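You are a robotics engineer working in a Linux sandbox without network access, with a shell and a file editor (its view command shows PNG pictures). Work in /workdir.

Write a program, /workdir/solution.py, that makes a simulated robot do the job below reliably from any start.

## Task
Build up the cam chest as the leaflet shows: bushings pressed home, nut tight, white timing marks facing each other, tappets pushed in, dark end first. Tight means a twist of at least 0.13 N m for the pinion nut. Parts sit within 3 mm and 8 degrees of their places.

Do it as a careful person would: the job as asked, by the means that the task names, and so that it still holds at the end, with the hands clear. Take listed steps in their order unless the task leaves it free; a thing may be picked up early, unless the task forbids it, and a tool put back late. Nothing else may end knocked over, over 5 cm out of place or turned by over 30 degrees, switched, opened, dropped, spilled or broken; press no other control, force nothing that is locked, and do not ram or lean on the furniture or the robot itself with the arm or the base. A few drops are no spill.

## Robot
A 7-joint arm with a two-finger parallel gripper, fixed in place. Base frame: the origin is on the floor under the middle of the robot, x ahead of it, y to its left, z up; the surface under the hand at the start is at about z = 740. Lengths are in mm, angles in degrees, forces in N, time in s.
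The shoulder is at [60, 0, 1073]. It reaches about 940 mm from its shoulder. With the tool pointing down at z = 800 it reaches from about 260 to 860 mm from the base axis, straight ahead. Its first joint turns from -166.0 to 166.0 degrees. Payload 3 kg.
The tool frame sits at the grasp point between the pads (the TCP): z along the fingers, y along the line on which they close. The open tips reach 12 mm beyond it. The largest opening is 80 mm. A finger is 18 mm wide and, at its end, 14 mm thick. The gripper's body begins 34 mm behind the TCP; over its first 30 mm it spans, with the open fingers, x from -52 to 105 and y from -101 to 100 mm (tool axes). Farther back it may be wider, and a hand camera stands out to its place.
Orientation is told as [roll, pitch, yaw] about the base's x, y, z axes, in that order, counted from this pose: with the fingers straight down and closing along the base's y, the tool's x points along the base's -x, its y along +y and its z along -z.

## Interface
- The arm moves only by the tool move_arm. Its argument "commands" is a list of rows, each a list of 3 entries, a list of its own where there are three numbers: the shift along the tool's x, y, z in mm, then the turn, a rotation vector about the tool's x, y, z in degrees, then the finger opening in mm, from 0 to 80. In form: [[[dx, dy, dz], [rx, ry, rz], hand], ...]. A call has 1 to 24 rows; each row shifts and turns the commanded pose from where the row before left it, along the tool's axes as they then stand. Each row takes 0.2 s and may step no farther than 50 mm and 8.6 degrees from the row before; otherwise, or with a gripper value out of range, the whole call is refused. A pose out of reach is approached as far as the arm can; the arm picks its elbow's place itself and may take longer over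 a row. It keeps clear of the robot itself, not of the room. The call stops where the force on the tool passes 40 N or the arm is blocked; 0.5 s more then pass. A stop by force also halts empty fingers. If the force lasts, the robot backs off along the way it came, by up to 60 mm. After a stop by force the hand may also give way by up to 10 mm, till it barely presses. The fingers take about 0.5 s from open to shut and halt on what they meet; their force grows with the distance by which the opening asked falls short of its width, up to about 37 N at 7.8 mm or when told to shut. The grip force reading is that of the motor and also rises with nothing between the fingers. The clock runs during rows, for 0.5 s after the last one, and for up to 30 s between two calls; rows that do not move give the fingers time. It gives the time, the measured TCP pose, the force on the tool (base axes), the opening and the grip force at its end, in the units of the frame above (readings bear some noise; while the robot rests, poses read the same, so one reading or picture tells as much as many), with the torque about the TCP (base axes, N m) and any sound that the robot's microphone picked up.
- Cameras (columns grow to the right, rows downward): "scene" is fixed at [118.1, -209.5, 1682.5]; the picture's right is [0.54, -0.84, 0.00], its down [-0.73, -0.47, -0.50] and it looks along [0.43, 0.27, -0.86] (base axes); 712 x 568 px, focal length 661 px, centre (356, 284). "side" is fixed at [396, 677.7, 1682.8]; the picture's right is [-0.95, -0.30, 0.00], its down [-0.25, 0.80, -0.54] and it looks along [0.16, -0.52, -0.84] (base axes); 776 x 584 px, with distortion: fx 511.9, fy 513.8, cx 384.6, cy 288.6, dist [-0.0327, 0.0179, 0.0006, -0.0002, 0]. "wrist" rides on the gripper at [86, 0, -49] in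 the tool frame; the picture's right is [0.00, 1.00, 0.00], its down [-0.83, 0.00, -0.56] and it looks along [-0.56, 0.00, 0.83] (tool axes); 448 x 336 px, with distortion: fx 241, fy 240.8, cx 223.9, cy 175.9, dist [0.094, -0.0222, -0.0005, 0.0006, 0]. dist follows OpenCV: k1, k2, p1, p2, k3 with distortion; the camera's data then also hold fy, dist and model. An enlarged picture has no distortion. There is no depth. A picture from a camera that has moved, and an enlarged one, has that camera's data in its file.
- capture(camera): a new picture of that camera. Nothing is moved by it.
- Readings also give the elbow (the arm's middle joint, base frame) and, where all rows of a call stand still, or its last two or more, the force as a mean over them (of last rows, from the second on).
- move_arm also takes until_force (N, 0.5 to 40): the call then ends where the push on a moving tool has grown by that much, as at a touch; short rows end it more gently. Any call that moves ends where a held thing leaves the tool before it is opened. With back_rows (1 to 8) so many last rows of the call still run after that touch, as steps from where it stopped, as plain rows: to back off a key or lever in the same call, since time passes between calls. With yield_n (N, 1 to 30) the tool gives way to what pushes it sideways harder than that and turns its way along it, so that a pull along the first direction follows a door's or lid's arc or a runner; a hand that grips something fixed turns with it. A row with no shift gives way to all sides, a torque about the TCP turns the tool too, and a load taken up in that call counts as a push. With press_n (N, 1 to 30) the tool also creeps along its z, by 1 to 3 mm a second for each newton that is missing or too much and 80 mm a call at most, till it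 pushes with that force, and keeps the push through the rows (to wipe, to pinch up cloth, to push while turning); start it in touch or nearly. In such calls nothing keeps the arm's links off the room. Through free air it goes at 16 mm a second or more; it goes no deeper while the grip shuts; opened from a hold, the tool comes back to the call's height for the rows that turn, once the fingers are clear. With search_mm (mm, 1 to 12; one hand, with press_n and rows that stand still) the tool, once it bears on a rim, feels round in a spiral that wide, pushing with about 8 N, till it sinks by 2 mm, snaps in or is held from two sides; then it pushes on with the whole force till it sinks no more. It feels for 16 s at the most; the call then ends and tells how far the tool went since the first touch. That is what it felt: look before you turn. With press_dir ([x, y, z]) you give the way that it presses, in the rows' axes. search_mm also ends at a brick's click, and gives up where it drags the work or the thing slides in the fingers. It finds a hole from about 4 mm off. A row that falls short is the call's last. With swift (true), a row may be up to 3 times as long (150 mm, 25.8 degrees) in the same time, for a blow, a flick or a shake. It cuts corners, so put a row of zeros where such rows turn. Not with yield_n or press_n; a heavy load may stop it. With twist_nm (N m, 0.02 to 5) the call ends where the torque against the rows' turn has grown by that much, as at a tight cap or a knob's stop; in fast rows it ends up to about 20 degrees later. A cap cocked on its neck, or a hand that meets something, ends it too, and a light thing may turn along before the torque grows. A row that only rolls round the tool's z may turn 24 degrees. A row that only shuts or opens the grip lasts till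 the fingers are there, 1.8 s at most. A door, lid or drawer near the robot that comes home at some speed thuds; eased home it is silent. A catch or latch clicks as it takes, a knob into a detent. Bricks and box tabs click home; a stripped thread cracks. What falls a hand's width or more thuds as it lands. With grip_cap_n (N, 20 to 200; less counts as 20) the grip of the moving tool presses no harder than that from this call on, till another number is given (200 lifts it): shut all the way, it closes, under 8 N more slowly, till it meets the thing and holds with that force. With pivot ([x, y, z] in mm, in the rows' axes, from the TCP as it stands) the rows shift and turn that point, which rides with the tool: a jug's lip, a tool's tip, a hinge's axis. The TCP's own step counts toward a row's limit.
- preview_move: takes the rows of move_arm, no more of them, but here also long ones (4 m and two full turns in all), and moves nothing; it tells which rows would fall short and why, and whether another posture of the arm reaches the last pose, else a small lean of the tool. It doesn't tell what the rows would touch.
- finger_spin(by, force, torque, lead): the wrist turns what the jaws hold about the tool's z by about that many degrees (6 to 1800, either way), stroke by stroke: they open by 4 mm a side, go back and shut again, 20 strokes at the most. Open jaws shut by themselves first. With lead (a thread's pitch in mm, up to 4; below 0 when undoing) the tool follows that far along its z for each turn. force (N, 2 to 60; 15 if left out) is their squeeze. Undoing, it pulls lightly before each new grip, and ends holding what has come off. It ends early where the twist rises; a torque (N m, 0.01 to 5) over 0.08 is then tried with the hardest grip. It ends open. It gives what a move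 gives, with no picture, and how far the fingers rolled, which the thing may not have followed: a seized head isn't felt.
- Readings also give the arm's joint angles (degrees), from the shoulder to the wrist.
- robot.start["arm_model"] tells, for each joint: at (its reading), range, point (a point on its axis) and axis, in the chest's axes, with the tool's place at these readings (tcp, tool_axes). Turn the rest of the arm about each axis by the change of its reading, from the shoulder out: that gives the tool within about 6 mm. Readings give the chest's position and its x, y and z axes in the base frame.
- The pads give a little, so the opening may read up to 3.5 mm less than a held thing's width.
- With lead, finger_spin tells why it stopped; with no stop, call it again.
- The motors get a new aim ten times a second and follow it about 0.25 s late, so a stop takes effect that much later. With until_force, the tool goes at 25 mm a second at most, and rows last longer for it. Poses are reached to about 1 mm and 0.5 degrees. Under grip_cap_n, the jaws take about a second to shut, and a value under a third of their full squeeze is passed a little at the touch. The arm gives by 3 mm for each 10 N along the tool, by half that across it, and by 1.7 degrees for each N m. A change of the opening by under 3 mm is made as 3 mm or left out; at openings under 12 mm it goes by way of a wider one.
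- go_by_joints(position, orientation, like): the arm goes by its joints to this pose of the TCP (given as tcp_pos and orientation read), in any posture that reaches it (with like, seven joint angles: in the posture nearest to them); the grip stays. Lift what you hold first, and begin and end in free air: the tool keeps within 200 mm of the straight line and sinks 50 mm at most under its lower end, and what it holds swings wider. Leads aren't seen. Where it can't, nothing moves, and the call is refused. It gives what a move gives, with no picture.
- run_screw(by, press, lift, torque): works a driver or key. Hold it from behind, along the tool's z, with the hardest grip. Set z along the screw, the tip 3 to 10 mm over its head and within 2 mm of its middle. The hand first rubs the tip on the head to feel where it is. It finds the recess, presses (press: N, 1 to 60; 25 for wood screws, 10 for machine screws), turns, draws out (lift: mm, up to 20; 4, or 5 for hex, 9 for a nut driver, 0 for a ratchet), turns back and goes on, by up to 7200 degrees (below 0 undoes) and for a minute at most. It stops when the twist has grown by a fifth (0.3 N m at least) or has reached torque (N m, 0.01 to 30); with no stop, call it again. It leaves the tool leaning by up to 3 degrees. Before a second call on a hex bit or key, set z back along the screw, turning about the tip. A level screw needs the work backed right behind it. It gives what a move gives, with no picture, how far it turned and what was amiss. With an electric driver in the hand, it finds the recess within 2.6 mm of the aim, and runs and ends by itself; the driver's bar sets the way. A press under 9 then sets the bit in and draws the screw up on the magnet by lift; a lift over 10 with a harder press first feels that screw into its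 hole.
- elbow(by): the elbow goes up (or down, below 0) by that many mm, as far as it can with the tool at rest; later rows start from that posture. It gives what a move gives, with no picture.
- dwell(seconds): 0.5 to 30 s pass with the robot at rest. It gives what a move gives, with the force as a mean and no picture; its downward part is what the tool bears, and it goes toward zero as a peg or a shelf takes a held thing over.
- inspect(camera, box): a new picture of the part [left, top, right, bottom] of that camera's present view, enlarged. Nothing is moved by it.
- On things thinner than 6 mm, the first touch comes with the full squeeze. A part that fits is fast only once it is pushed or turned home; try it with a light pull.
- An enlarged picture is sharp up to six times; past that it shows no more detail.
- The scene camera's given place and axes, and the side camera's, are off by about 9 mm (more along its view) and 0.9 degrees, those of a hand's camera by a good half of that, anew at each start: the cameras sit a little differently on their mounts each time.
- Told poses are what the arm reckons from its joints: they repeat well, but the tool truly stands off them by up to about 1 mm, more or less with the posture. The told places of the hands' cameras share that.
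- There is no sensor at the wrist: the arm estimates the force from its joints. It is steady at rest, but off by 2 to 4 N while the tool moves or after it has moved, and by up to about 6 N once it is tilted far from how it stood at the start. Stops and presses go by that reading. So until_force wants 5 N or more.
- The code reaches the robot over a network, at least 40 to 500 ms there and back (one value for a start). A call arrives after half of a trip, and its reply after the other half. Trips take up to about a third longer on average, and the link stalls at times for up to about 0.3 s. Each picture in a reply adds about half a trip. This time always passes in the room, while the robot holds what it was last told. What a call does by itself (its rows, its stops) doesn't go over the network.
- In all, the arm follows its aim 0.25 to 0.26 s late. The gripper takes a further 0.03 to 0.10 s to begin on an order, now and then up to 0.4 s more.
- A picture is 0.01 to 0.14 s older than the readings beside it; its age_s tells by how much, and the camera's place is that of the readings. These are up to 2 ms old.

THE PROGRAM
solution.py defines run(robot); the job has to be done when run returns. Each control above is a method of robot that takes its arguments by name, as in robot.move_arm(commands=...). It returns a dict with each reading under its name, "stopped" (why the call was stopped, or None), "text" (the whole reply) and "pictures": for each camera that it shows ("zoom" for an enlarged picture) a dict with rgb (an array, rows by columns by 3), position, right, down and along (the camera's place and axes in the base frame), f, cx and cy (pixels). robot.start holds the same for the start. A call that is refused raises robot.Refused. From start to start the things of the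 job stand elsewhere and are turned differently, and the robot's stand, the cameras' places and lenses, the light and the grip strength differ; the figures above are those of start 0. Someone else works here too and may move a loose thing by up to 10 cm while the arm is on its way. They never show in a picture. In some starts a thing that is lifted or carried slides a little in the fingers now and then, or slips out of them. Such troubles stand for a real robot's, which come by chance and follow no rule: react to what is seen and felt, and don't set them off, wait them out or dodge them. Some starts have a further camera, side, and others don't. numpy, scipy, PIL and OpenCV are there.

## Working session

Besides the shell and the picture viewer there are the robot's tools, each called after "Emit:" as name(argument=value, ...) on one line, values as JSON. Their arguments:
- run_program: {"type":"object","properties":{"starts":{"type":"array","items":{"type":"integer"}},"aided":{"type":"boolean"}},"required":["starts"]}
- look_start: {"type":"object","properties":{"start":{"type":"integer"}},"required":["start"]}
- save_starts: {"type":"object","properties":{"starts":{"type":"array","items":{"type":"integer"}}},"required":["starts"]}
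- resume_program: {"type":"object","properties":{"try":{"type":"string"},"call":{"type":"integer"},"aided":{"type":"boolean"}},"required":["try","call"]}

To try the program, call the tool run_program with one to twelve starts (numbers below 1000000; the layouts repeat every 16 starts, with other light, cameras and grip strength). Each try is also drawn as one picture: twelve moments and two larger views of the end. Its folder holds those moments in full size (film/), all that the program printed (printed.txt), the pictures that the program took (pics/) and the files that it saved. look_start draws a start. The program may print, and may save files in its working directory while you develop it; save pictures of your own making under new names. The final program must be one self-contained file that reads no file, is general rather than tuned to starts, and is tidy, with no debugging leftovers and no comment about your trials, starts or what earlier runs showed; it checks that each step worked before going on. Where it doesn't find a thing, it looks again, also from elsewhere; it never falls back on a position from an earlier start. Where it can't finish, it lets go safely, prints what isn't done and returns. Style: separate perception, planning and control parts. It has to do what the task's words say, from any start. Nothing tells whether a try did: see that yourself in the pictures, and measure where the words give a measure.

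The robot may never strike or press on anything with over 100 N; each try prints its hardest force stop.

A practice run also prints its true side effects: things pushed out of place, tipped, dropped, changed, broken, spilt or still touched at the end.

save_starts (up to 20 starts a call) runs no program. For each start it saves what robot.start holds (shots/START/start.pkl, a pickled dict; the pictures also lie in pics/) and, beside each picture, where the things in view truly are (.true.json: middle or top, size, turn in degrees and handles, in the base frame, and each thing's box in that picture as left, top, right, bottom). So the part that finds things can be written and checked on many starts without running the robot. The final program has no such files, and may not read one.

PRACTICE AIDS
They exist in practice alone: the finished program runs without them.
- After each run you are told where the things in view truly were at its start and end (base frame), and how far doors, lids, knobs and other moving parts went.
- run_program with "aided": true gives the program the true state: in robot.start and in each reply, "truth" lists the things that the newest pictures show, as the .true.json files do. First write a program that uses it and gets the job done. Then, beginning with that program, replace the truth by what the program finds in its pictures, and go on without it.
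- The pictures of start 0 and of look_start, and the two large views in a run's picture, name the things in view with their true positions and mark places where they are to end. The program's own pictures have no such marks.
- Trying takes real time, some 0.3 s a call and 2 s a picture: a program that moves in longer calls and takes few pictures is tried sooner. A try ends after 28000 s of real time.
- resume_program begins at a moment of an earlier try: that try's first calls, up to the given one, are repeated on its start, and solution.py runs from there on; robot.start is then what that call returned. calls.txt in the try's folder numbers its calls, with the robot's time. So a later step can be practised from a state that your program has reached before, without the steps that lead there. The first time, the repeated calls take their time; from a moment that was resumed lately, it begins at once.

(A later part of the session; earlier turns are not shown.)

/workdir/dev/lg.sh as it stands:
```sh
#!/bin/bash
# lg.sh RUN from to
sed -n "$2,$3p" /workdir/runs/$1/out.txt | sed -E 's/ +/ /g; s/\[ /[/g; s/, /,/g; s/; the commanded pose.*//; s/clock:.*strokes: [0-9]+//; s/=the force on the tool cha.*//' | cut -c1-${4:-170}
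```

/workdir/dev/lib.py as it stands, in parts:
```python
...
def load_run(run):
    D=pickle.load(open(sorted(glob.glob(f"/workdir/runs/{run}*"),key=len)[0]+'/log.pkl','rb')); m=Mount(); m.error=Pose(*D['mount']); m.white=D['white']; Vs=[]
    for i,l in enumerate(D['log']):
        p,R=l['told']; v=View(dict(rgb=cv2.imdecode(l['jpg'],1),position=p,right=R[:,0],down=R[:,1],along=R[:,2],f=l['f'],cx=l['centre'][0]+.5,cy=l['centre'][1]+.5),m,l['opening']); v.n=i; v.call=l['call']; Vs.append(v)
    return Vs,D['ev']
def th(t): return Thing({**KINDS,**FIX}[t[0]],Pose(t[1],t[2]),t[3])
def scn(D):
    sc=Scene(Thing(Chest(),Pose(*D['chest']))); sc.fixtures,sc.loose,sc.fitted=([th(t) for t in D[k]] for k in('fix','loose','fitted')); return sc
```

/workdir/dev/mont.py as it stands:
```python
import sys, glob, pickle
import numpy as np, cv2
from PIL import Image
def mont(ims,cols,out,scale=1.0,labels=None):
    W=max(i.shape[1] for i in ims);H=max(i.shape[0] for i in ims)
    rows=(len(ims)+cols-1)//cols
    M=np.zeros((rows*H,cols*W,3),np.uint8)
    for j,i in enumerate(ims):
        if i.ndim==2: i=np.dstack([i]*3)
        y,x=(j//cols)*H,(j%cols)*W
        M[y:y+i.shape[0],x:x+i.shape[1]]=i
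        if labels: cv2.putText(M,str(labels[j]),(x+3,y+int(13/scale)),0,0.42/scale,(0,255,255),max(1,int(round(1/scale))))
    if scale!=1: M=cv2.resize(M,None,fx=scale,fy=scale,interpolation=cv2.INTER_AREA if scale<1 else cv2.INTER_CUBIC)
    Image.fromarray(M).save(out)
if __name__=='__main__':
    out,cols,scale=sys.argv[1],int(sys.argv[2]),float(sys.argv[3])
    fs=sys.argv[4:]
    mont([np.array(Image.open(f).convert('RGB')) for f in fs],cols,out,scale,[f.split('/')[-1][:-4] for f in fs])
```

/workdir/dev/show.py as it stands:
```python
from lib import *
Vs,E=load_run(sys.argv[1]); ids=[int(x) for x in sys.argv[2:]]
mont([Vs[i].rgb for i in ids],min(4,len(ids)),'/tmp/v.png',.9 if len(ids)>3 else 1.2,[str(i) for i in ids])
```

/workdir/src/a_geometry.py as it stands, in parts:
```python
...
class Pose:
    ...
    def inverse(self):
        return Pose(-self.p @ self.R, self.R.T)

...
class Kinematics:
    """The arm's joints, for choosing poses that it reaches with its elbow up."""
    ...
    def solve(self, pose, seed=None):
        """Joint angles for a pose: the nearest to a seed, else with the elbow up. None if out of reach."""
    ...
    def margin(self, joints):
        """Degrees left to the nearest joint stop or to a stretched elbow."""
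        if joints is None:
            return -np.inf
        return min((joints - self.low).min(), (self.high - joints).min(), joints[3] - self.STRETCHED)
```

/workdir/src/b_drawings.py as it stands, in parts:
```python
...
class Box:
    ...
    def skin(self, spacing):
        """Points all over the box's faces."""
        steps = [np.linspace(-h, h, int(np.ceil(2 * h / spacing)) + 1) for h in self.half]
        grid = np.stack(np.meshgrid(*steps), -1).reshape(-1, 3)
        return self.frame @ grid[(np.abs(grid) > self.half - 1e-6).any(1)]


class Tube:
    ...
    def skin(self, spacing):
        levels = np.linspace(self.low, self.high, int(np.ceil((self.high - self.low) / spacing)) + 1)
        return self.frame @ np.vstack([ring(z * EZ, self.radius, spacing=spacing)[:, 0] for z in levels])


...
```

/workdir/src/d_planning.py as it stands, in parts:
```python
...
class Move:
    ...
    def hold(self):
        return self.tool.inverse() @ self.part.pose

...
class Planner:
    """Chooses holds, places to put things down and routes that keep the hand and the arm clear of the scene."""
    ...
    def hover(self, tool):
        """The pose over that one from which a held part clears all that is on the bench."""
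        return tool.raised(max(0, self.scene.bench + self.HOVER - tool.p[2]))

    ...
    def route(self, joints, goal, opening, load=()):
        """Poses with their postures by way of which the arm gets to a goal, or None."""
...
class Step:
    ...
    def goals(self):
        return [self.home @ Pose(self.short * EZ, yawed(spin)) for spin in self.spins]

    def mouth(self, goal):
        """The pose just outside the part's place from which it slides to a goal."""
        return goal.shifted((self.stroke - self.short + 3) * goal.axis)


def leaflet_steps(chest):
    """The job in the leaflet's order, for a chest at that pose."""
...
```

```bash
cd /workdir && dev/lg.sh 011_start6 383 526 150
```

```text
STEP red shim cpu 101
 plan shim(35,-206,17 t0 0.69) 0s ('shim','picktilt 0','lean 0','bite 2.2','final')
 #422 776s pick/travel [231.6 -637.3 940. ] e [-1. -0.2 0.2] F [0.6,-0.6,-0.5] op 23.8 0.1 
 #423 777s pick/set_opening [232.9 -637.4 939.8] e [0.6 -0.2 -0. ] F [0.2,-0.1,-0.5] op 31.6 0.1 
 refit shim [165] d [0.2 -0.1 -0.03] [-0. 0. 0.] sup 0.72
 #425 779s pick [233. -637.7 795.7] e [0.4 -0.6 0.9] F [0.2,-2.2,0.7] op 31.6 0.0 
 refit shim [166] d [0.02 -0.42 -0.16] [-0. 0. -0.] sup 0.71
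 refit shim [165,166] d [0.24 -0.11 -0.49] [-0. -0. -0.] sup 0.71
 #427 782s pick/feel [7] [232.5 -637.5 765.3] e [-0.3 -0.3 -1. ] F [0.2,-0.9,-0.6] op 31.6 0.0 
 #428 783s pick/set_opening [232.4 -637.4 765.8] e [-0.3 -0.1 -0.3] F [0.0,-0.9,-1.3] op 25.8 1.2 
 #429 784s pick [232.3 -637.1 788. ] e [-0.4 0.2 -0. ] F [1.2,-0.4,-1.1] op 25.8 0.0 
 #430 785s pick/set_opening [232.3 -637.1 787.8] e [-0.3 0.2 -0.2] F [1.2,-0.4,-1.1] op 0.0 24.9 
 #431 787s pick/rise [231.8 -637.2 939.5] e [-0.7 0. -0.3] F [1.1,-1.2,-0.4] op 0.0 24.8 
red shim: the shim slipped out of the fingers
 #432 788s back_out [231.7 -637.4 939.4] e [-0.6 -0.2 -0.3] F [1.1,-1.2,-0.2] op 0.0 24.9 
 #433 789s back_out/set_opening [231.7 -637.4 939.4] e [-0.5 -0.1 -0.2] F [1.0,-1.2,-0.2] op 5.9 0.1 
 #434 791s back_out [232.2 -637.6 964. ] e [0.1 -0.3 0.4] F [1.2,-0.6,-0.8] op 5.9 0.0 
 #435 792s back_out/rise [232.4 -637.4 964. ] e [0.3 -0. 0.3] F [1.2,-0.7,-1.2] op 5.9 0.1 
 #436 793s search/look_round/set_opening [232.4 -637.4 964. ] e [0.2 -0. 0.2] F [1.3,-0.6,-1.2] op 80.1 0.1 
 #437 795s search/look_round/travel [179. -622.8 918.1] e [-0.3 0.1 0.3] F [-0.6,-0.6,-1.6] op 80.1 0.1 
 #439 798s search/look_round/travel [246.4 -584.7 918.1] e [0.3 -0.6 0.3] F [0.5,-1.8,-1.8] op 80.1 0.1 
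 #441 804s search/look_round/travel [217.9 -689.3 918. ] e [-0.2 0.4 0.2] F [1.5,-1.3,-1.1] op 80.1 0.0 
 stock [167] 3 1s shim(34,-205,17 t0 0.64) | doubt
 plan shim(34,-205,17 t0 0.64) 0s ('shim','picktilt 0','lean 0','bite 0.7','final')
 #443 806s pick/travel [232.3 -636.5 939.9] e [0.3 -0.2 0.1] F [1.7,-1.1,-1.1] op 80.1 0.1 
 #444 808s pick/set_opening [232.1 -636.7 939.7] e [-0. -0.4 -0.1] F [1.8,-1.3,-1.1] op 31.9 0.1 
 refit shim [170] d [-0.29 -0.3 -0.03] [-0. -0. 0.] sup 0.74
 #446 810s pick [232.5 -636.7 796.7] e [0.5 -0.4 0.5] F [1.0,-0.2,0.9] op 31.9 0.1 
 refit shim [171] d [0.17 -0.31 -0.16] [-0. 0. -0.] sup 0.71
 refit shim [170,171] d [-0.08 -0.32 -0.08] [0. -0. 0.] sup 0.69
 #448 812s pick/feel [7] [232.2 -636.1 768.5] e [0.2 0.5 0.4] F [-1.4,0.3,-0.8] op 31.9 0.0 
 #449 814s pick/set_opening [232.2 -636.3 768.7] e [0.2 0.2 0.5] F [-1.4,0.3,-0.8] op 26.0 0.6 
 #450 815s pick [231.9 -635.8 789.9] e [-0.2 0.6 -0.4] F [0.5,-0.7,-1.0] op 26.0 0.5 
 #451 816s pick/set_opening [232.2 -636.1 790.7] e [0.2 0.2 0.5] F [1.0,-0.8,-1.0] op 24.9 31.8 
 #452 818s pick/rise [231.8 -635.6 940. ] e [-0.3 0.6 0.2] F [1.5,0.1,1.0] op 24.9 32.0 
 inhand shim 172 at [0.4 -0. 11.6] d [-0. -0. -0.2] [0. 0.9 -0. ] sup 0.75 | free [-0.5 -0. 0.2] [0. 0.5 -0. ] 0.76 10
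 #454 820s slide_in/offer/carry/travel [424.4 -425.1 940. ] e [0.2 -0.1 0.2] F [-0.2,-0.7,-1.1] op 24.9 32.1 
 #455 822s slide_in/offer [423.8 -425.6 884.3] e [-0.4 -0.6 -0.1] F [-0.1,-1.7,-0.9] op 24.9 32.1 
 inhand shim 173 at [0.4 -0.1 11.6] d [-0. -0. -0.1] [-0. 0.4 0. ] sup 0.73 | free [-0.6 -0.1 0.3] [-0. 0.1 0. ] 0.73 10
 #457 824s slide_in/offer/feel [10] [424.4 -424.8 859.3] e [0.3 0.2 -0.1] F [0.9,-1.3,-1.2] op 24.9 32.2 
 #458 828s slide_in/ease_in/feel [7] [424.2 -425.3 838. ] e [0.1 -0.3 -0.4] F [2.6,-1.8,-1.6] op 24.9 32.0 
 inhand shim 174 at [0.4 -0.1 11.6] d [-0. -0. 0.1] [-0. 0.3 0. ] sup 0.72 | free [-0.2 -0. 0.2] [-0. 0.1 0. ] 0.70 10
 #460 830s release/set_opening [425.3 -425.2 838.1] e [1.2 -0.1 -0.2] F [2.5,-1.0,-1.1] op 31.9 0.1 
 #461 832s release [424.2 -424.9 861.6] e [0.3 0.6 -0.6] F [2.3,0.6,-2.5] op 31.9 0.1 
 #462 833s rise [423.8 -425.1 939.4] e [-0.2 0.2 -0.4] F [2.2,-1.7,-1.8] op 31.9 0.1 
 HOME True shim [175] [0. -0. -1.25] [0. 0. 0.] 0.87
STEP yellow shim cpu 104
 plan shim(35,-251,17 t0 0.69) 1s ('shim','picktilt 0','lean 0','bite 2.2','final')
 #464 835s pick/travel [199.1 -670. 940.3] e [-1. -0.3 0.5] F [0.9,-0.5,-1.2] op 31.9 0.1 
 refit shim [176] d [-0.27 0.26 -0. ] [0. 0. -0.] sup 0.72
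 #466 837s pick [200.5 -669.4 794.3] e [0.4 0.3 -0.6] F [0.4,-0.8,-1.2] op 31.9 0.1 
 refit shim [177] d [0.12 0.37 -0.13] [-0. 0. 0.] sup 0.69
 refit shim [176,177] d [-0.18 0.25 0.1 ] [-0. 0. 0.] sup 0.67
 #468 840s pick/feel [7] [200.1 -669.9 766.9] e [0.2 -0.5 -0.1] F [0.1,-1.3,0.8] op 31.9 0.0 
 #469 841s pick/set_opening [200.1 -669.9 766.9] e [0.2 -0.4 -0.1] F [0.1,-1.3,1.0] op 26.0 0.6 
 #470 842s pick [200.3 -669.8 789.1] e [0.3 -0.2 0.2] F [1.4,0.1,-1.8] op 25.8 0.1 
 #471 843s pick/set_opening [200.3 -669.9 789.1] e [0.2 -0.2 0.1] F [1.5,0.1,-1.7] op 0.0 25.3 
 #472 845s pick/rise [199.7 -669.8 939.5] e [-0.4 -0.1 -0.3] F [0.7,-0.4,-1.1] op 0.0 25.0 
yellow shim: the shim slipped out of the fingers
 #473 846s back_out [199.7 -670. 939.4] e [-0.3 -0.3 -0.3] F [0.7,-0.4,-0.8] op 0.0 25.6 
 #474 847s back_out/set_opening [199.7 -670. 939.4] e [-0.2 -0.2 -0.2] F [0.7,-0.4,-0.8] op 5.9 0.1 
 #475 848s back_out [200.1 -670. 963.5] e [0.2 -0.1 -0.1] F [2.2,0.1,-1.7] op 5.9 0.0 
 #476 849s back_out/rise [200.1 -670.1 963.5] e [0.2 -0.2 -0.1] F [2.3,0.1,-1.5] op 5.9 0.1 
 #477 850s search/look_round/set_opening [200.1 -670. 963.5] e [0.1 -0.1 -0. ] F [2.2,0.1,-1.5] op 79.8 0.1 
 #478 853s search/look_round/travel [164. -629.2 918.1] e [0.6 -0.3 0.3] F [0.6,-0.8,-0.8] op 79.8 0.1 
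 #480 857s search/look_round/travel [241.1 -633.7 918.3] e [0.5 -0.5 0.5] F [-0.2,-0.7,0.2] op 79.8 0.0 
 #482 862s search/look_round/travel [159.3 -706.2 918.5] e [0.2 -0.1 0.7] F [2.6,-0.8,-2.6] op 79.8 0.1 
 stock [178] 3 1s shim(35,-251,17 t0 0.69) | doubt
 plan shim(35,-251,17 t0 0.69) 1s ('shim','picktilt 0','lean 0','bite 2.2','final')
 #484 868s pick/travel [200.4 -669.6 940.2] e [0.3 -0.3 0.4] F [0.2,-1.4,-1.5] op 79.8 0.2 
 #485 869s pick/set_opening [200.4 -669.6 940.3] e [0.2 -0.2 0.4] F [0.3,-1.4,-1.5] op 32.2 0.0 
 refit shim [181] d [-0.13 0.08 -0.03] [0. -0. -0.] sup 0.81
 #487 871s pick [200.5 -669.8 794.5] e [0.4 -0.5 -0.1] F [-0.8,-0.8,-0.3] op 32.2 0.0 
 refit shim [182] d [0.05 -0.29 -0.01] [-0. -0. 0.] sup 0.74
 refit shim [181,182] d [-0.13 0.1 0.23] [0. -0. -0.] sup 0.76
 #489 874s pick/feel [7] [200.4 -669.2 766.2] e [0.4 -0. -0.6] F [1.4,-0.6,-0.1] op 32.2 0.1 
 #490 875s pick/set_opening [200.4 -669.2 766.2] e [0.3 -0. -0.5] F [1.3,-0.8,-0.7] op 25.2 12.2 
 #491 876s pick [200.3 -669.4 789.2] e [0.1 -0.2 0.7] F [0.1,-1.0,-1.7] op 25.2 11.8 
 #492 877s pick/set_opening [200.5 -669.8 788.6] e [0.3 -0.6 -0.1] F [-0.4,-1.2,-1.4] op 24.9 30.6 
 #493 879s pick/rise [200.3 -668.8 939.4] e [0. 0.6 -0.4] F [0.0,-1.1,-1.7] op 24.9 30.8 
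 inhand shim 183 at [0.1 -0. 7.6] d [-0. -0. -1.6] [-0. 2. 0.] sup 0.60 | free [-2. -0.1 -0.3] [-0. 0.8 0. ] 0.70 10
 #495 881s slide_in/offer/carry/travel [372.8 -445.8 940.2] e [0.3 0.6 0.4] F [0.2,-1.4,-2.8] op 24.9 31.0 
 #496 882s slide_in/offer [372.4 -446.6 880.4] e [-0.1 -0.2 0. ] F [0.7,0.0,-1.1] op 24.9 30.8 
 inhand shim 184 at [0.1 -0.1 7.6] d [-0. -0. 0.] [0. -0. -0.] sup 0.54 | free [-1.3 -0. 0.9] [-0. -0.8 0. ] 0.59 10
 #498 884s slide_in/offer/feel [10] [372.6 -447. 855.6] e [0.2 -0.6 0.2] F [0.2,-1.4,-0.7] op 24.9 30.3 
 #499 889s slide_in/ease_in/feel [7] [373. -446.6 834.4] e [0.6 -0.2 0. ] F [-0.4,-1.2,-0.3] op 24.9 30.5 stopped in row 18
 inhand shim 185 at [0.1 -0.1 7.8] d [-0. -0. 0.2] [-0. 1. 0.] sup 0.75 | free [-0.9 -0. 0.9] [-0. 0.4 0. ] 0.78 10
 #501 890s release/set_opening [373. -446.6 834.3] e [0.6 -0.2 -0.1] F [1.0,-0.7,0.1] op 31.9 0.1 
 #502 892s release [373. -446.3 858. ] e [1.2 0.1 -0.4] F [0.9,-0.2,-3.1] op 31.9 0.1 
 #503 893s rise [372.3 -446.6 939.7] e [0.2 -0.3 -0.1] F [0.5,-1.0,-1.5] op 31.9 0.1 
 HOME True shim [186] [0.14 -0.18 0.89] [0.1 0.1 0.1] 0.75
STEP green shim cpu 107
 plan shim(35,-297,16 t0 0.66) 1s ('shim','picktilt 0','lean 0','bite 2.2','final')
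 #505 896s pick/travel [167.6 -702.2 940.3] e [-0.1 -0.1 0.5] F [2.2,-0.4,-0.9] op 31.9 0.0 
 refit shim [187] d [-1.39 0.27 -0.02] [0. 0. 0.] sup 0.19
green shim: the shim isn't where it was
 #507 897s back_out [167.4 -702.2 939.8] e [-0.2 -0.1 -0.1] F [2.2,-0.2,0.0] op 31.9 0.1 
 #508 898s back_out/set_opening [167.4 -702.2 939.8] e [-0.2 -0.1 -0.1] F [2.1,-0.3,0.0] op 37.8 0.1 
 #509 900s back_out [167.6 -702.4 963.8] e [0.1 -0.2 -0.1] F [0.2,-0.8,-2.1] op 37.8 0.1 
 #510 901s back_out/rise [167.6 -702.4 963.9] e [0. -0.2 0.1] F [0.3,-0.8,-2.3] op 37.8 0.0 
 #511 902s search/look_round/set_opening [167.6 -702.4 963.9] e [0. -0.1 0. ] F [0.2,-0.8,-2.3] op 80.1 0.1 
 #512 906s search/look_round/travel [159.6 -648.2 914.6] e [0.2 -0.1 -0.2] F [1.7,-2.2,-0.8] op 80.1 0.2 
 #514 909s search/look_round/travel [114. -710.2 915. ] e [0.3 0.2 0.2] F [0.2,-1.0,-0.3] op 80.1 0.1 
 #516 912s search/look_round/travel [175.8 -756.2 914.6] e [-0.1 -0.1 -0.2] F [0.3,-0.7,-0.3] op 80.1 0.1 
 stock [188] 3 1s shim(28,-298,17 t0 0.65) | doubt
 plan shim(28,-298,17 t0 0.65) 0s ('shim','picktilt 0','lean 0','bite 2.2','final')
 #518 918s pick/travel [162.5 -696.8 940.1] e [0.3 0. 0.3] F [0.6,-3.3,-2.2] op 80.1 0.0 
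 #519 919s pick/set_opening [162.5 -696.8 940.1] e [0.2 0. 0.2] F [0.6,-3.3,-2.2] op 32.2 0.1 
 refit shim [191] d [0.15 -0.15 -0.03] [0. -0. -0.] sup 0.76
 #521 921s pick [162.3 -696.9 795.3] e [0.1 -0.1 0.4] F [0.4,-0.9,-1.8] op 32.2 0.1 
 refit shim [192] d [0.06 -0.06 -0.1 ] [-0. -0. -0.] sup 0.72
 refit shim [191,192] d [0.2 -0.19 -0.26] [0. 0. -0.] sup 0.74
 #523 924s pick/feel [7] [162.4 -697.3 767.1] e [0. -0.3 0.4] F [0.6,0.3,0.6] op 32.2 0.1 
 #524 929s pick/set_opening [162.4 -697.3 767.1] e [0. -0.2 0.3] F [0.5,0.0,0.1] op 26.3 0.8 
 #525 930s pick [162.3 -697.2 789.3] e [-0.1 -0.1 0.4] F [2.3,-0.2,-1.6] op 26.3 0.2 
 #526 932s pick/set_opening [162.3 -697.2 789.3] e [-0.1 -0. 0.3] F [2.3,-0.2,-1.6] op 25.2 30.0 
 #527 933s pick/rise [162.6 -697.1 939.5] e [0.3 0.1 -0.3] F [1.4,0.2,-2.2] op 25.2 30.3 
 inhand shim 193 at [0.2 -0.1 9.6] d [-0. -0.1 -0.6] [0. 1. -0.] sup 0.62 | free [-0.9 -0.1 0. ] [0. 0.4 -0. ] 0.63 10
 #529 936s slide_in/offer/carry/travel [333.1 -485.9 940.3] e [-0.1 -0.1 0.5] F [1.3,-1.8,-2.2] op 25.2 30.4 
 #530 937s slide_in/offer [333.2 -485.8 883. ] e [-0. -0. 0.6] F [2.2,-1.5,-0.2] op 25.2 30.0 
 inhand shim 194 at [0.2 -0.1 9.7] d [-0. -0. 0.1] [0. -0.1 -0. ] sup 0.74 | free [-0.6 -0. 0.5] [0. -0.5 -0. ] 0.76 10
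 #532 939s slide_in/offer/feel [10] [333.4 -486.2 856.7] e [0.2 -0.5 -0.8] F [0.8,-1.5,-1.3] op 25.2 30.0 
 #533 944s slide_in/ease_in/feel [7] [333.1 -486.1 835.8] e [-0.1 -0.4 -0.7] F [1.5,-1.8,-0.5] op 25.2 30.5 
 inhand shim 195 at [0.2 -0.1 9.7] d [-0. -0. 0.] [-0. 0.5 0. ] sup 0.74 | free [-0.5 -0. 0.3] [-0. 0.1 0. ] 0.74 10
 #535 945s release/set_opening [333.1 -486.1 835.8] e [-0.1 -0.3 -0.5] F [1.4,-0.9,-0.5] op 32.2 0.1 
 #536 947s release [332.9 -486.3 859.4] e [0. -0.1 -0.8] F [1.2,-0.9,-2.4] op 32.2 0.1 
 #537 948s rise [333. -486.1 939.5] e [0.1 0.1 -0.3] F [0.0,-2.2,0.0] op 32.2 0.2 
 HOME True shim [196] [0. -0. -0.64] [0. -0. -0.] 0.86
STEP blue shim cpu 110
 plan shim(35,-343,17 t0 0.68) 1s ('shim','picktilt 0','lean 0','bite 2.2','final')
 #539 952s pick/travel [135.9 -734.1 939.9] e [0.8 0.6 0.1] F [0.0,-0.9,-0.2] op 32.2 0.1 
 refit shim [197] d [2.21 -0.24 0.02] [0. 0. -0.] sup 0.15
blue shim: the shim isn't where it was
 #541 953s back_out [135.7 -734.1 939.9] e [0.4 0.5 0.1] F [0.0,-0.8,-0.2] op 32.2 0.1 
 #542 954s back_out/set_opening [135.7 -734.1 939.9] e [0.3 0.3 0.1] F [0.1,-0.8,-0.1] op 38.1 0.1 
 #543 955s back_out [135.5 -734.9 963.9] e [0. -0.5 0.1] F [1.7,0.4,-1.2] op 38.1 0.2 
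 #544 956s back_out/rise [135.5 -734.9 963.6] e [0. -0.4 -0.3] F [1.7,0.4,-1.3] op 38.1 0.1 
 #545 957s search/look_round/set_opening [135.4 -734.9 963.6] e [-0.1 -0.3 -0.2] F [1.8,0.4,-1.3] op 80.1 0.2 
 #546 960s search/look_round/travel [130.2 -680.1 915.3] e [0.7 0.3 0.2] F [1.0,-0.9,-1.3] op 80.1 0.1 
 #548 963s search/look_round/travel [80.3 -740.6 915.4] e [-0.5 -0.3 0.3] F [0.6,0.0,-1.2] op 80.1 0.1 
 #550 968s search/look_round/travel [189.9 -729.4 915.4] e [0.5 -0.3 0.3] F [-0.6,-0.3,-0.5] op 80.1 0.1 
 stock [198] 3 1s shim(31,-336,15 t16 0.49) | doubt
 plan None 5s None
Stopped,as no shim can be reached. Not done: blue shim,red tappet,yellow tappet,green tappet,blue tappet.
```

```bash
cd /workdir/dev && OMP_NUM_THREADS=1 timeout 200 python3 show.py 011_start6 167 168 178 179 188 189 198 199
```

```text
(no output)
```

View /tmp/v.png

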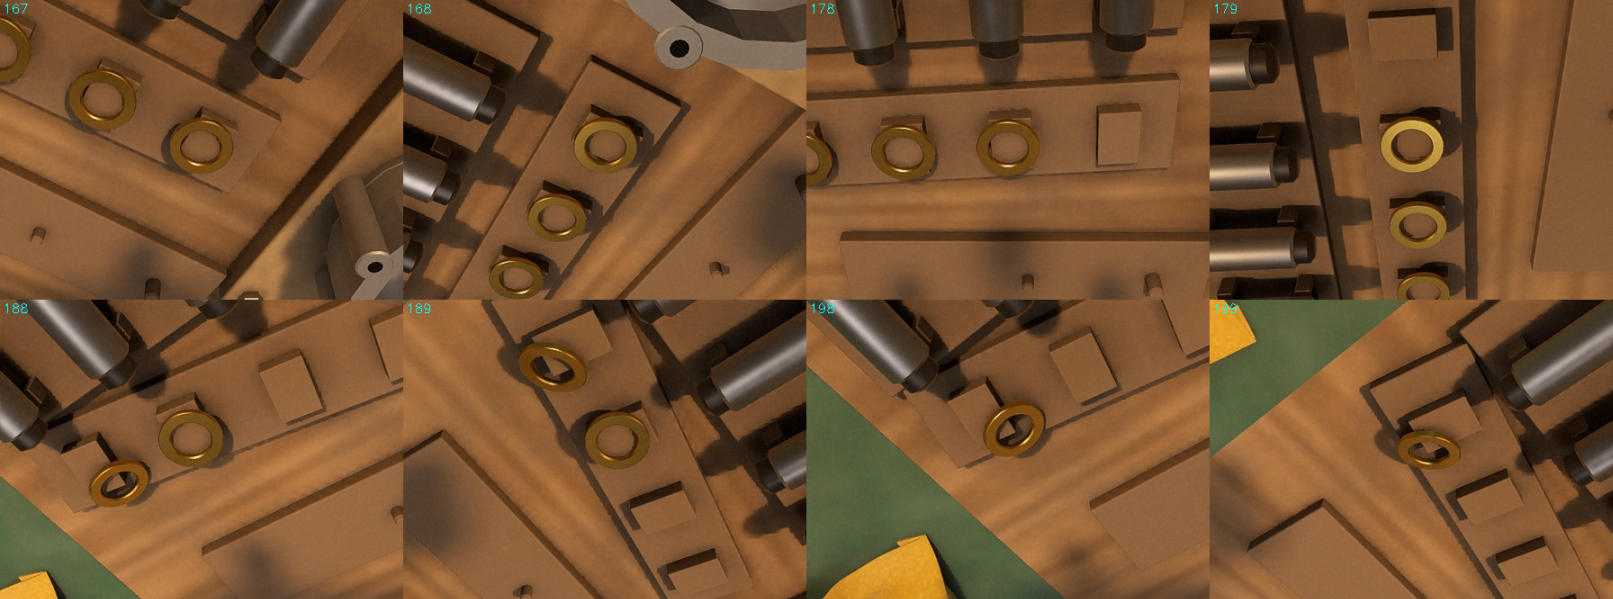

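```bash
cd /workdir && dev/lg.sh 011_start6 217 272 260 | grep -v refit
```

```text
STEP nut cpu 86
 plan nut(114,-279,12 t0 0.71) 1s ('nut','picktilt 0','lean 0','bite 3.7','final')
 #273 380s pick/travel [235.7 -744.5 939.4] e [-0.2 -0.1 -0.4] F [1.4,0.4,-0.2] op 38.6 0.1 
 #274 381s pick/set_opening [235.9 -744.4 939.6] e [0.1 0. -0.1] F [1.4,0.5,-0.2] op 24.4 0.0 
 #276 383s pick [235.9 -744.7 789.8] e [0. -0.3 0.9] F [1.0,-0.1,0.3] op 24.4 0.1 
 #278 386s pick/feel [7] [235.6 -744.4 761.3] e [-0.5 0.3 0.5] F [-1.2,-0.6,-1.6] op 24.4 0.1 
 #279 387s pick/set_opening [235.6 -744.4 761.5] e [-0.4 0.2 0.6] F [-1.2,-0.5,-1.5] op 18.8 31.9 
 #280 388s pick [235.6 -744.7 783.6] e [-0.3 -0.1 0.5] F [-0.5,-0.5,-1.2] op 18.8 32.6 
 #281 390s pick/rise [235.8 -743.7 939. ] e [-0. 0.9 -0.8] F [1.6,-0.9,-0.7] op 18.8 32.2 
 inhand nut 125 at [-0.5 -0.1 8.2] d [-0. -0.1 -0.9] [-0. 0.7 0.1] sup 0.68 | free [1.1 -0. -1.6] [-0.1 1.2 -0. ] 0.73 10
 #283 393s slide_in/offer/carry/travel [396.6 -481.7 939.7] e [-0.1 -0.2 -0.1] F [-2.1,-2.1,-0.2] op 18.8 31.8 
 #284 394s slide_in/offer [396.8 -481.7 876.4] e [0.1 -0.2 -0. ] F [-0.1,-0.5,-1.7] op 18.8 32.1 
 inhand nut 126 at [-0.5 -0.1 8.1] d [-0. -0. -0.1] [-0. 0. 0.1] sup 0.77 | free [-0.3 -0. 0.1] [-0. -0.1 0.1] 0.78 10
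 #286 397s slide_in/offer/feel [10] [396.7 -481.6 851.4] e [0.1 -0.1 0. ] F [0.7,-1.1,-0.4] op 18.8 32.3 
 #287 399s slide_in/ease_in/feel [7] [397. -481.5 842.7] e [0.4 -0. -0.2] F [-0.1,-4.0,0.3] op 18.8 31.6 
 inhand nut 127 at [-0.5 -0.1 8.4] d [0. -0. 0.3] [-0. -0.2 -0.1] sup 0.75 | free [1.4 -0. -0.7] [-0. 0.3 -0.1] 0.76 10
 #289 438s tighten_nut/spin [720,0.2,1.25] [397.2 -481.8 840.8] e None F [1.7,-0.3,-1.3] op 30.5 0.2 fingers rolled=720.0 strokes=5  
 #290 440s tighten_nut/feel [7] [396.7 -481.1 834.8] e [-0. -0.3 -0.5] F [0.3,-1.8,0.1] op 30.5 0.0 
 #291 504s tighten_nut/spin [900,0.2,0.1] [397.2 -481.4 833.3] e None F [1.1,-2.0,-0.2] op 27.4 0.1 fingers rolled=782.0 strokes=8  
 #292 505s tighten_nut/feel [7] [397. -481.5 834.7] e [0.3 -0.7 -0.6] F [1.0,-2.0,-0.2] op 27.4 0.0 
 #293 552s tighten_nut/spin [900,0.2,0.1] [397.2 -481.4 834.3] e None F [0.4,-0.7,-2.6] op 29.7 0.0 fingers rolled=604.0 strokes=5 ; stopped: the twist at the wrist rose to the torque asked for 
 #294 553s tighten_nut/feel [7] [396.4 -481.2 835.5] e [-0.3 -0.4 0.2] F [1.9,-0.4,-1.9] op 29.7 0.1 
 #295 572s tighten_nut/spin [900,0.2,0.1] [396.9 -481.5 835.6] e None F [-0.5,-0.4,-0.7] op 27.7 0.1 fingers rolled=1.0 strokes=2 ; stopped: the twist at the wrist rose to the torque asked for 
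 #296 573s rise [396.1 -481.6 939.5] e [-0.8 -0.1 -0.3] F [-0.7,-1.2,-3.6] op 27.7 0.1 
 HOME True nut [128] [-0. 0.01 0.07] [-0. 0. -0.4] 0.85
STEP yellow cam gear cpu 88
 plan yell(-103,261,24 t59 0.49) 0s ('yellow cam gear','picktilt 39','lean 30','bite 7.0','final')
 #298 578s pick/travel [441. -172.4 939.9] e [-0.1 -0.1 0.1] F [-0.7,-1.8,1.3] op 27.7 0.2 
 #299 579s pick/set_opening [441. -172.3 939.9] e [-0. 0. 0.1] F [-0.7,-2.0,1.3] op 23.8 0.1 
 #301 581s pick [441.3 -172.1 803.1] e [0.2 0.2 -0. ] F [-1.3,-1.9,1.6] op 23.8 0.1 
 #303 584s pick/feel [7] [446.5 -190. 781.1] e [-0.3 -0. -0.3] F [0.6,0.1,1.9] op 23.8 0.0 
 #304 585s pick/set_opening [446.4 -189.9 781.1] e [-0.3 0.1 -0.2] F [0.4,0.2,2.0] op 15.7 32.2 
 #305 586s pick [447.1 -190.2 802.4] e [0.5 -0.3 -0.9] F [-0.9,-2.2,-2.2] op 15.7 31.8 
 #306 588s pick/rise [446.1 -189.5 939.7] e [-0.7 0.5 -0.1] F [-0.8,-0.3,-1.3] op 15.7 31.0 
 inhand yellow cam gear 131 at [-0.5 -0.1 5.9] d [-0. -0.1 1. ] [0.1 0.3 -0. ] sup 0.70 | free [-0.3 -0.1 1.2] [0.1 0.3 0. ] 0.71 10
yellow cam gear: there is no clear way to the next pose
 #308 589s back_out [446.5 -189.6 939.5] e [-0.1 0.3 -0.3] F [-0.7,-0.3,-1.5] op 15.7 31.8 
 #309 590s back_out [446.6 -189.4 963.5] e [0. 0.4 -0.2] F [-0.3,-2.1,-2.2] op 15.7 31.4 
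 #310 591s back_out/rise [446.6 -189.5 963.3] e [0. 0.2 -0.3] F [-0.2,-2.1,-2.1] op 15.7 32.2 
 #311 592s back_out/put_down/carry/travel [446.3 -189.1 939.7] e [0.2 0.2 -0.1] F [-0.3,-0.8,0.4] op 15.7 32.3 
 inhand yellow cam gear 132 at [-0.6 -0.1 5.9] d [-0. -0. 0.] [0. 0. 0.] sup 0.71 | free [-0.3 -0. 0.2] [0. 0.1 0.1] 0.70 10
 #313 594s back_out/put_down [445.6 -189. 806.2] e [-0.5 0.2 -0.1] F [-1.3,-3.0,-1.3] op 15.7 31.8 
 #314 599s back_out/put_down/feel [7] [446.3 -188.3 782.3] e [0.2 0.9 -0. ] F [-0.9,-2.1,-0.9] op 15.7 32.5 
 #315 600s back_out/put_down/release/set_opening [446.4 -188.4 782.4] e [0.3 0.6 0.1] F [-1.1,-2.4,1.7] op 23.5 0.1 
 #316 601s back_out/put_down/release [441.2 -173.9 800.8] e [-0.3 0.2 0.1] F [-0.3,-1.7,1.9] op 23.5 0.0 
 #317 603s back_out/put_down/rise [441. -174.3 939.8] e [-0.4 -0.2 0. ] F [-0.5,-1.2,2.5] op 23.5 0.0 
 #318 604s search/look_round/set_opening [441.2 -173.9 939.8] e [-0.1 0.2 0. ] F [-0.8,-1.0,2.5] op 80.1 0.1 
 #319 610s search/look_round/travel [494.7 -253.8 922.3] e [0. 0. -0.3] F [1.1,-0.6,-0.3] op 80.1 0.0 
 #321 616s search/look_round/travel [462.3 -153.4 922.7] e [-0.1 -0. 0.1] F [0.9,-1.9,-1.1] op 80.1 0.1 
 #323 620s search/look_round/travel [418.6 -237.6 922.4] e [-0.6 -0.1 -0.2] F [2.6,0.1,-0.7] op 80.1 0.1 
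```

```bash
cd /workdir/dev && cat > t23.py <<'EOF'
from lib import *
K=Kinematics(pickle.load(open('/workdir/shots/6/start.pkl','rb')))
Vs,E=load_run('011_start6')
e=[e for e in E if e['ev']=='hand' and e['views']==[131]][0]; sc=scn(e['scene']); hold=th(e['part']).pose; P=Planner(K,sc)
st=[s for s in leaflet_steps(sc.chest.pose) if s.name=='yellow cam gear'][0]
T=Vs[131].tool; q=K.solve(T); G=st.mouth(st.goals[0])@hold.inverse(); H=P.hover(G)
print(q,K.solve(G),K.solve(H),K.margin(K.solve(H)),K.low,K.high,sep='\n')
load=[hold@s.skin(10) for s in st.kind.solids]
print(P.route(q,H,16,load))
EOF
OMP_NUM_THREADS=1 timeout 200 python3 t23.py
```

```text
[-17.47 -10.37  -5.09 156.19 -79.58  30.58  60.09]
[ -72.38   20.28   16.43  145.22    1.34  -14.31 -192.02]
[ -63.4     6.27   13.81  144.39   37.     -0.58 -219.38]
-10.382044305751748
[-164.  -99. -164.    6. -164.  -33. -209.]
[164.  99. 164. 174. 164. 179. 119.]
None
```

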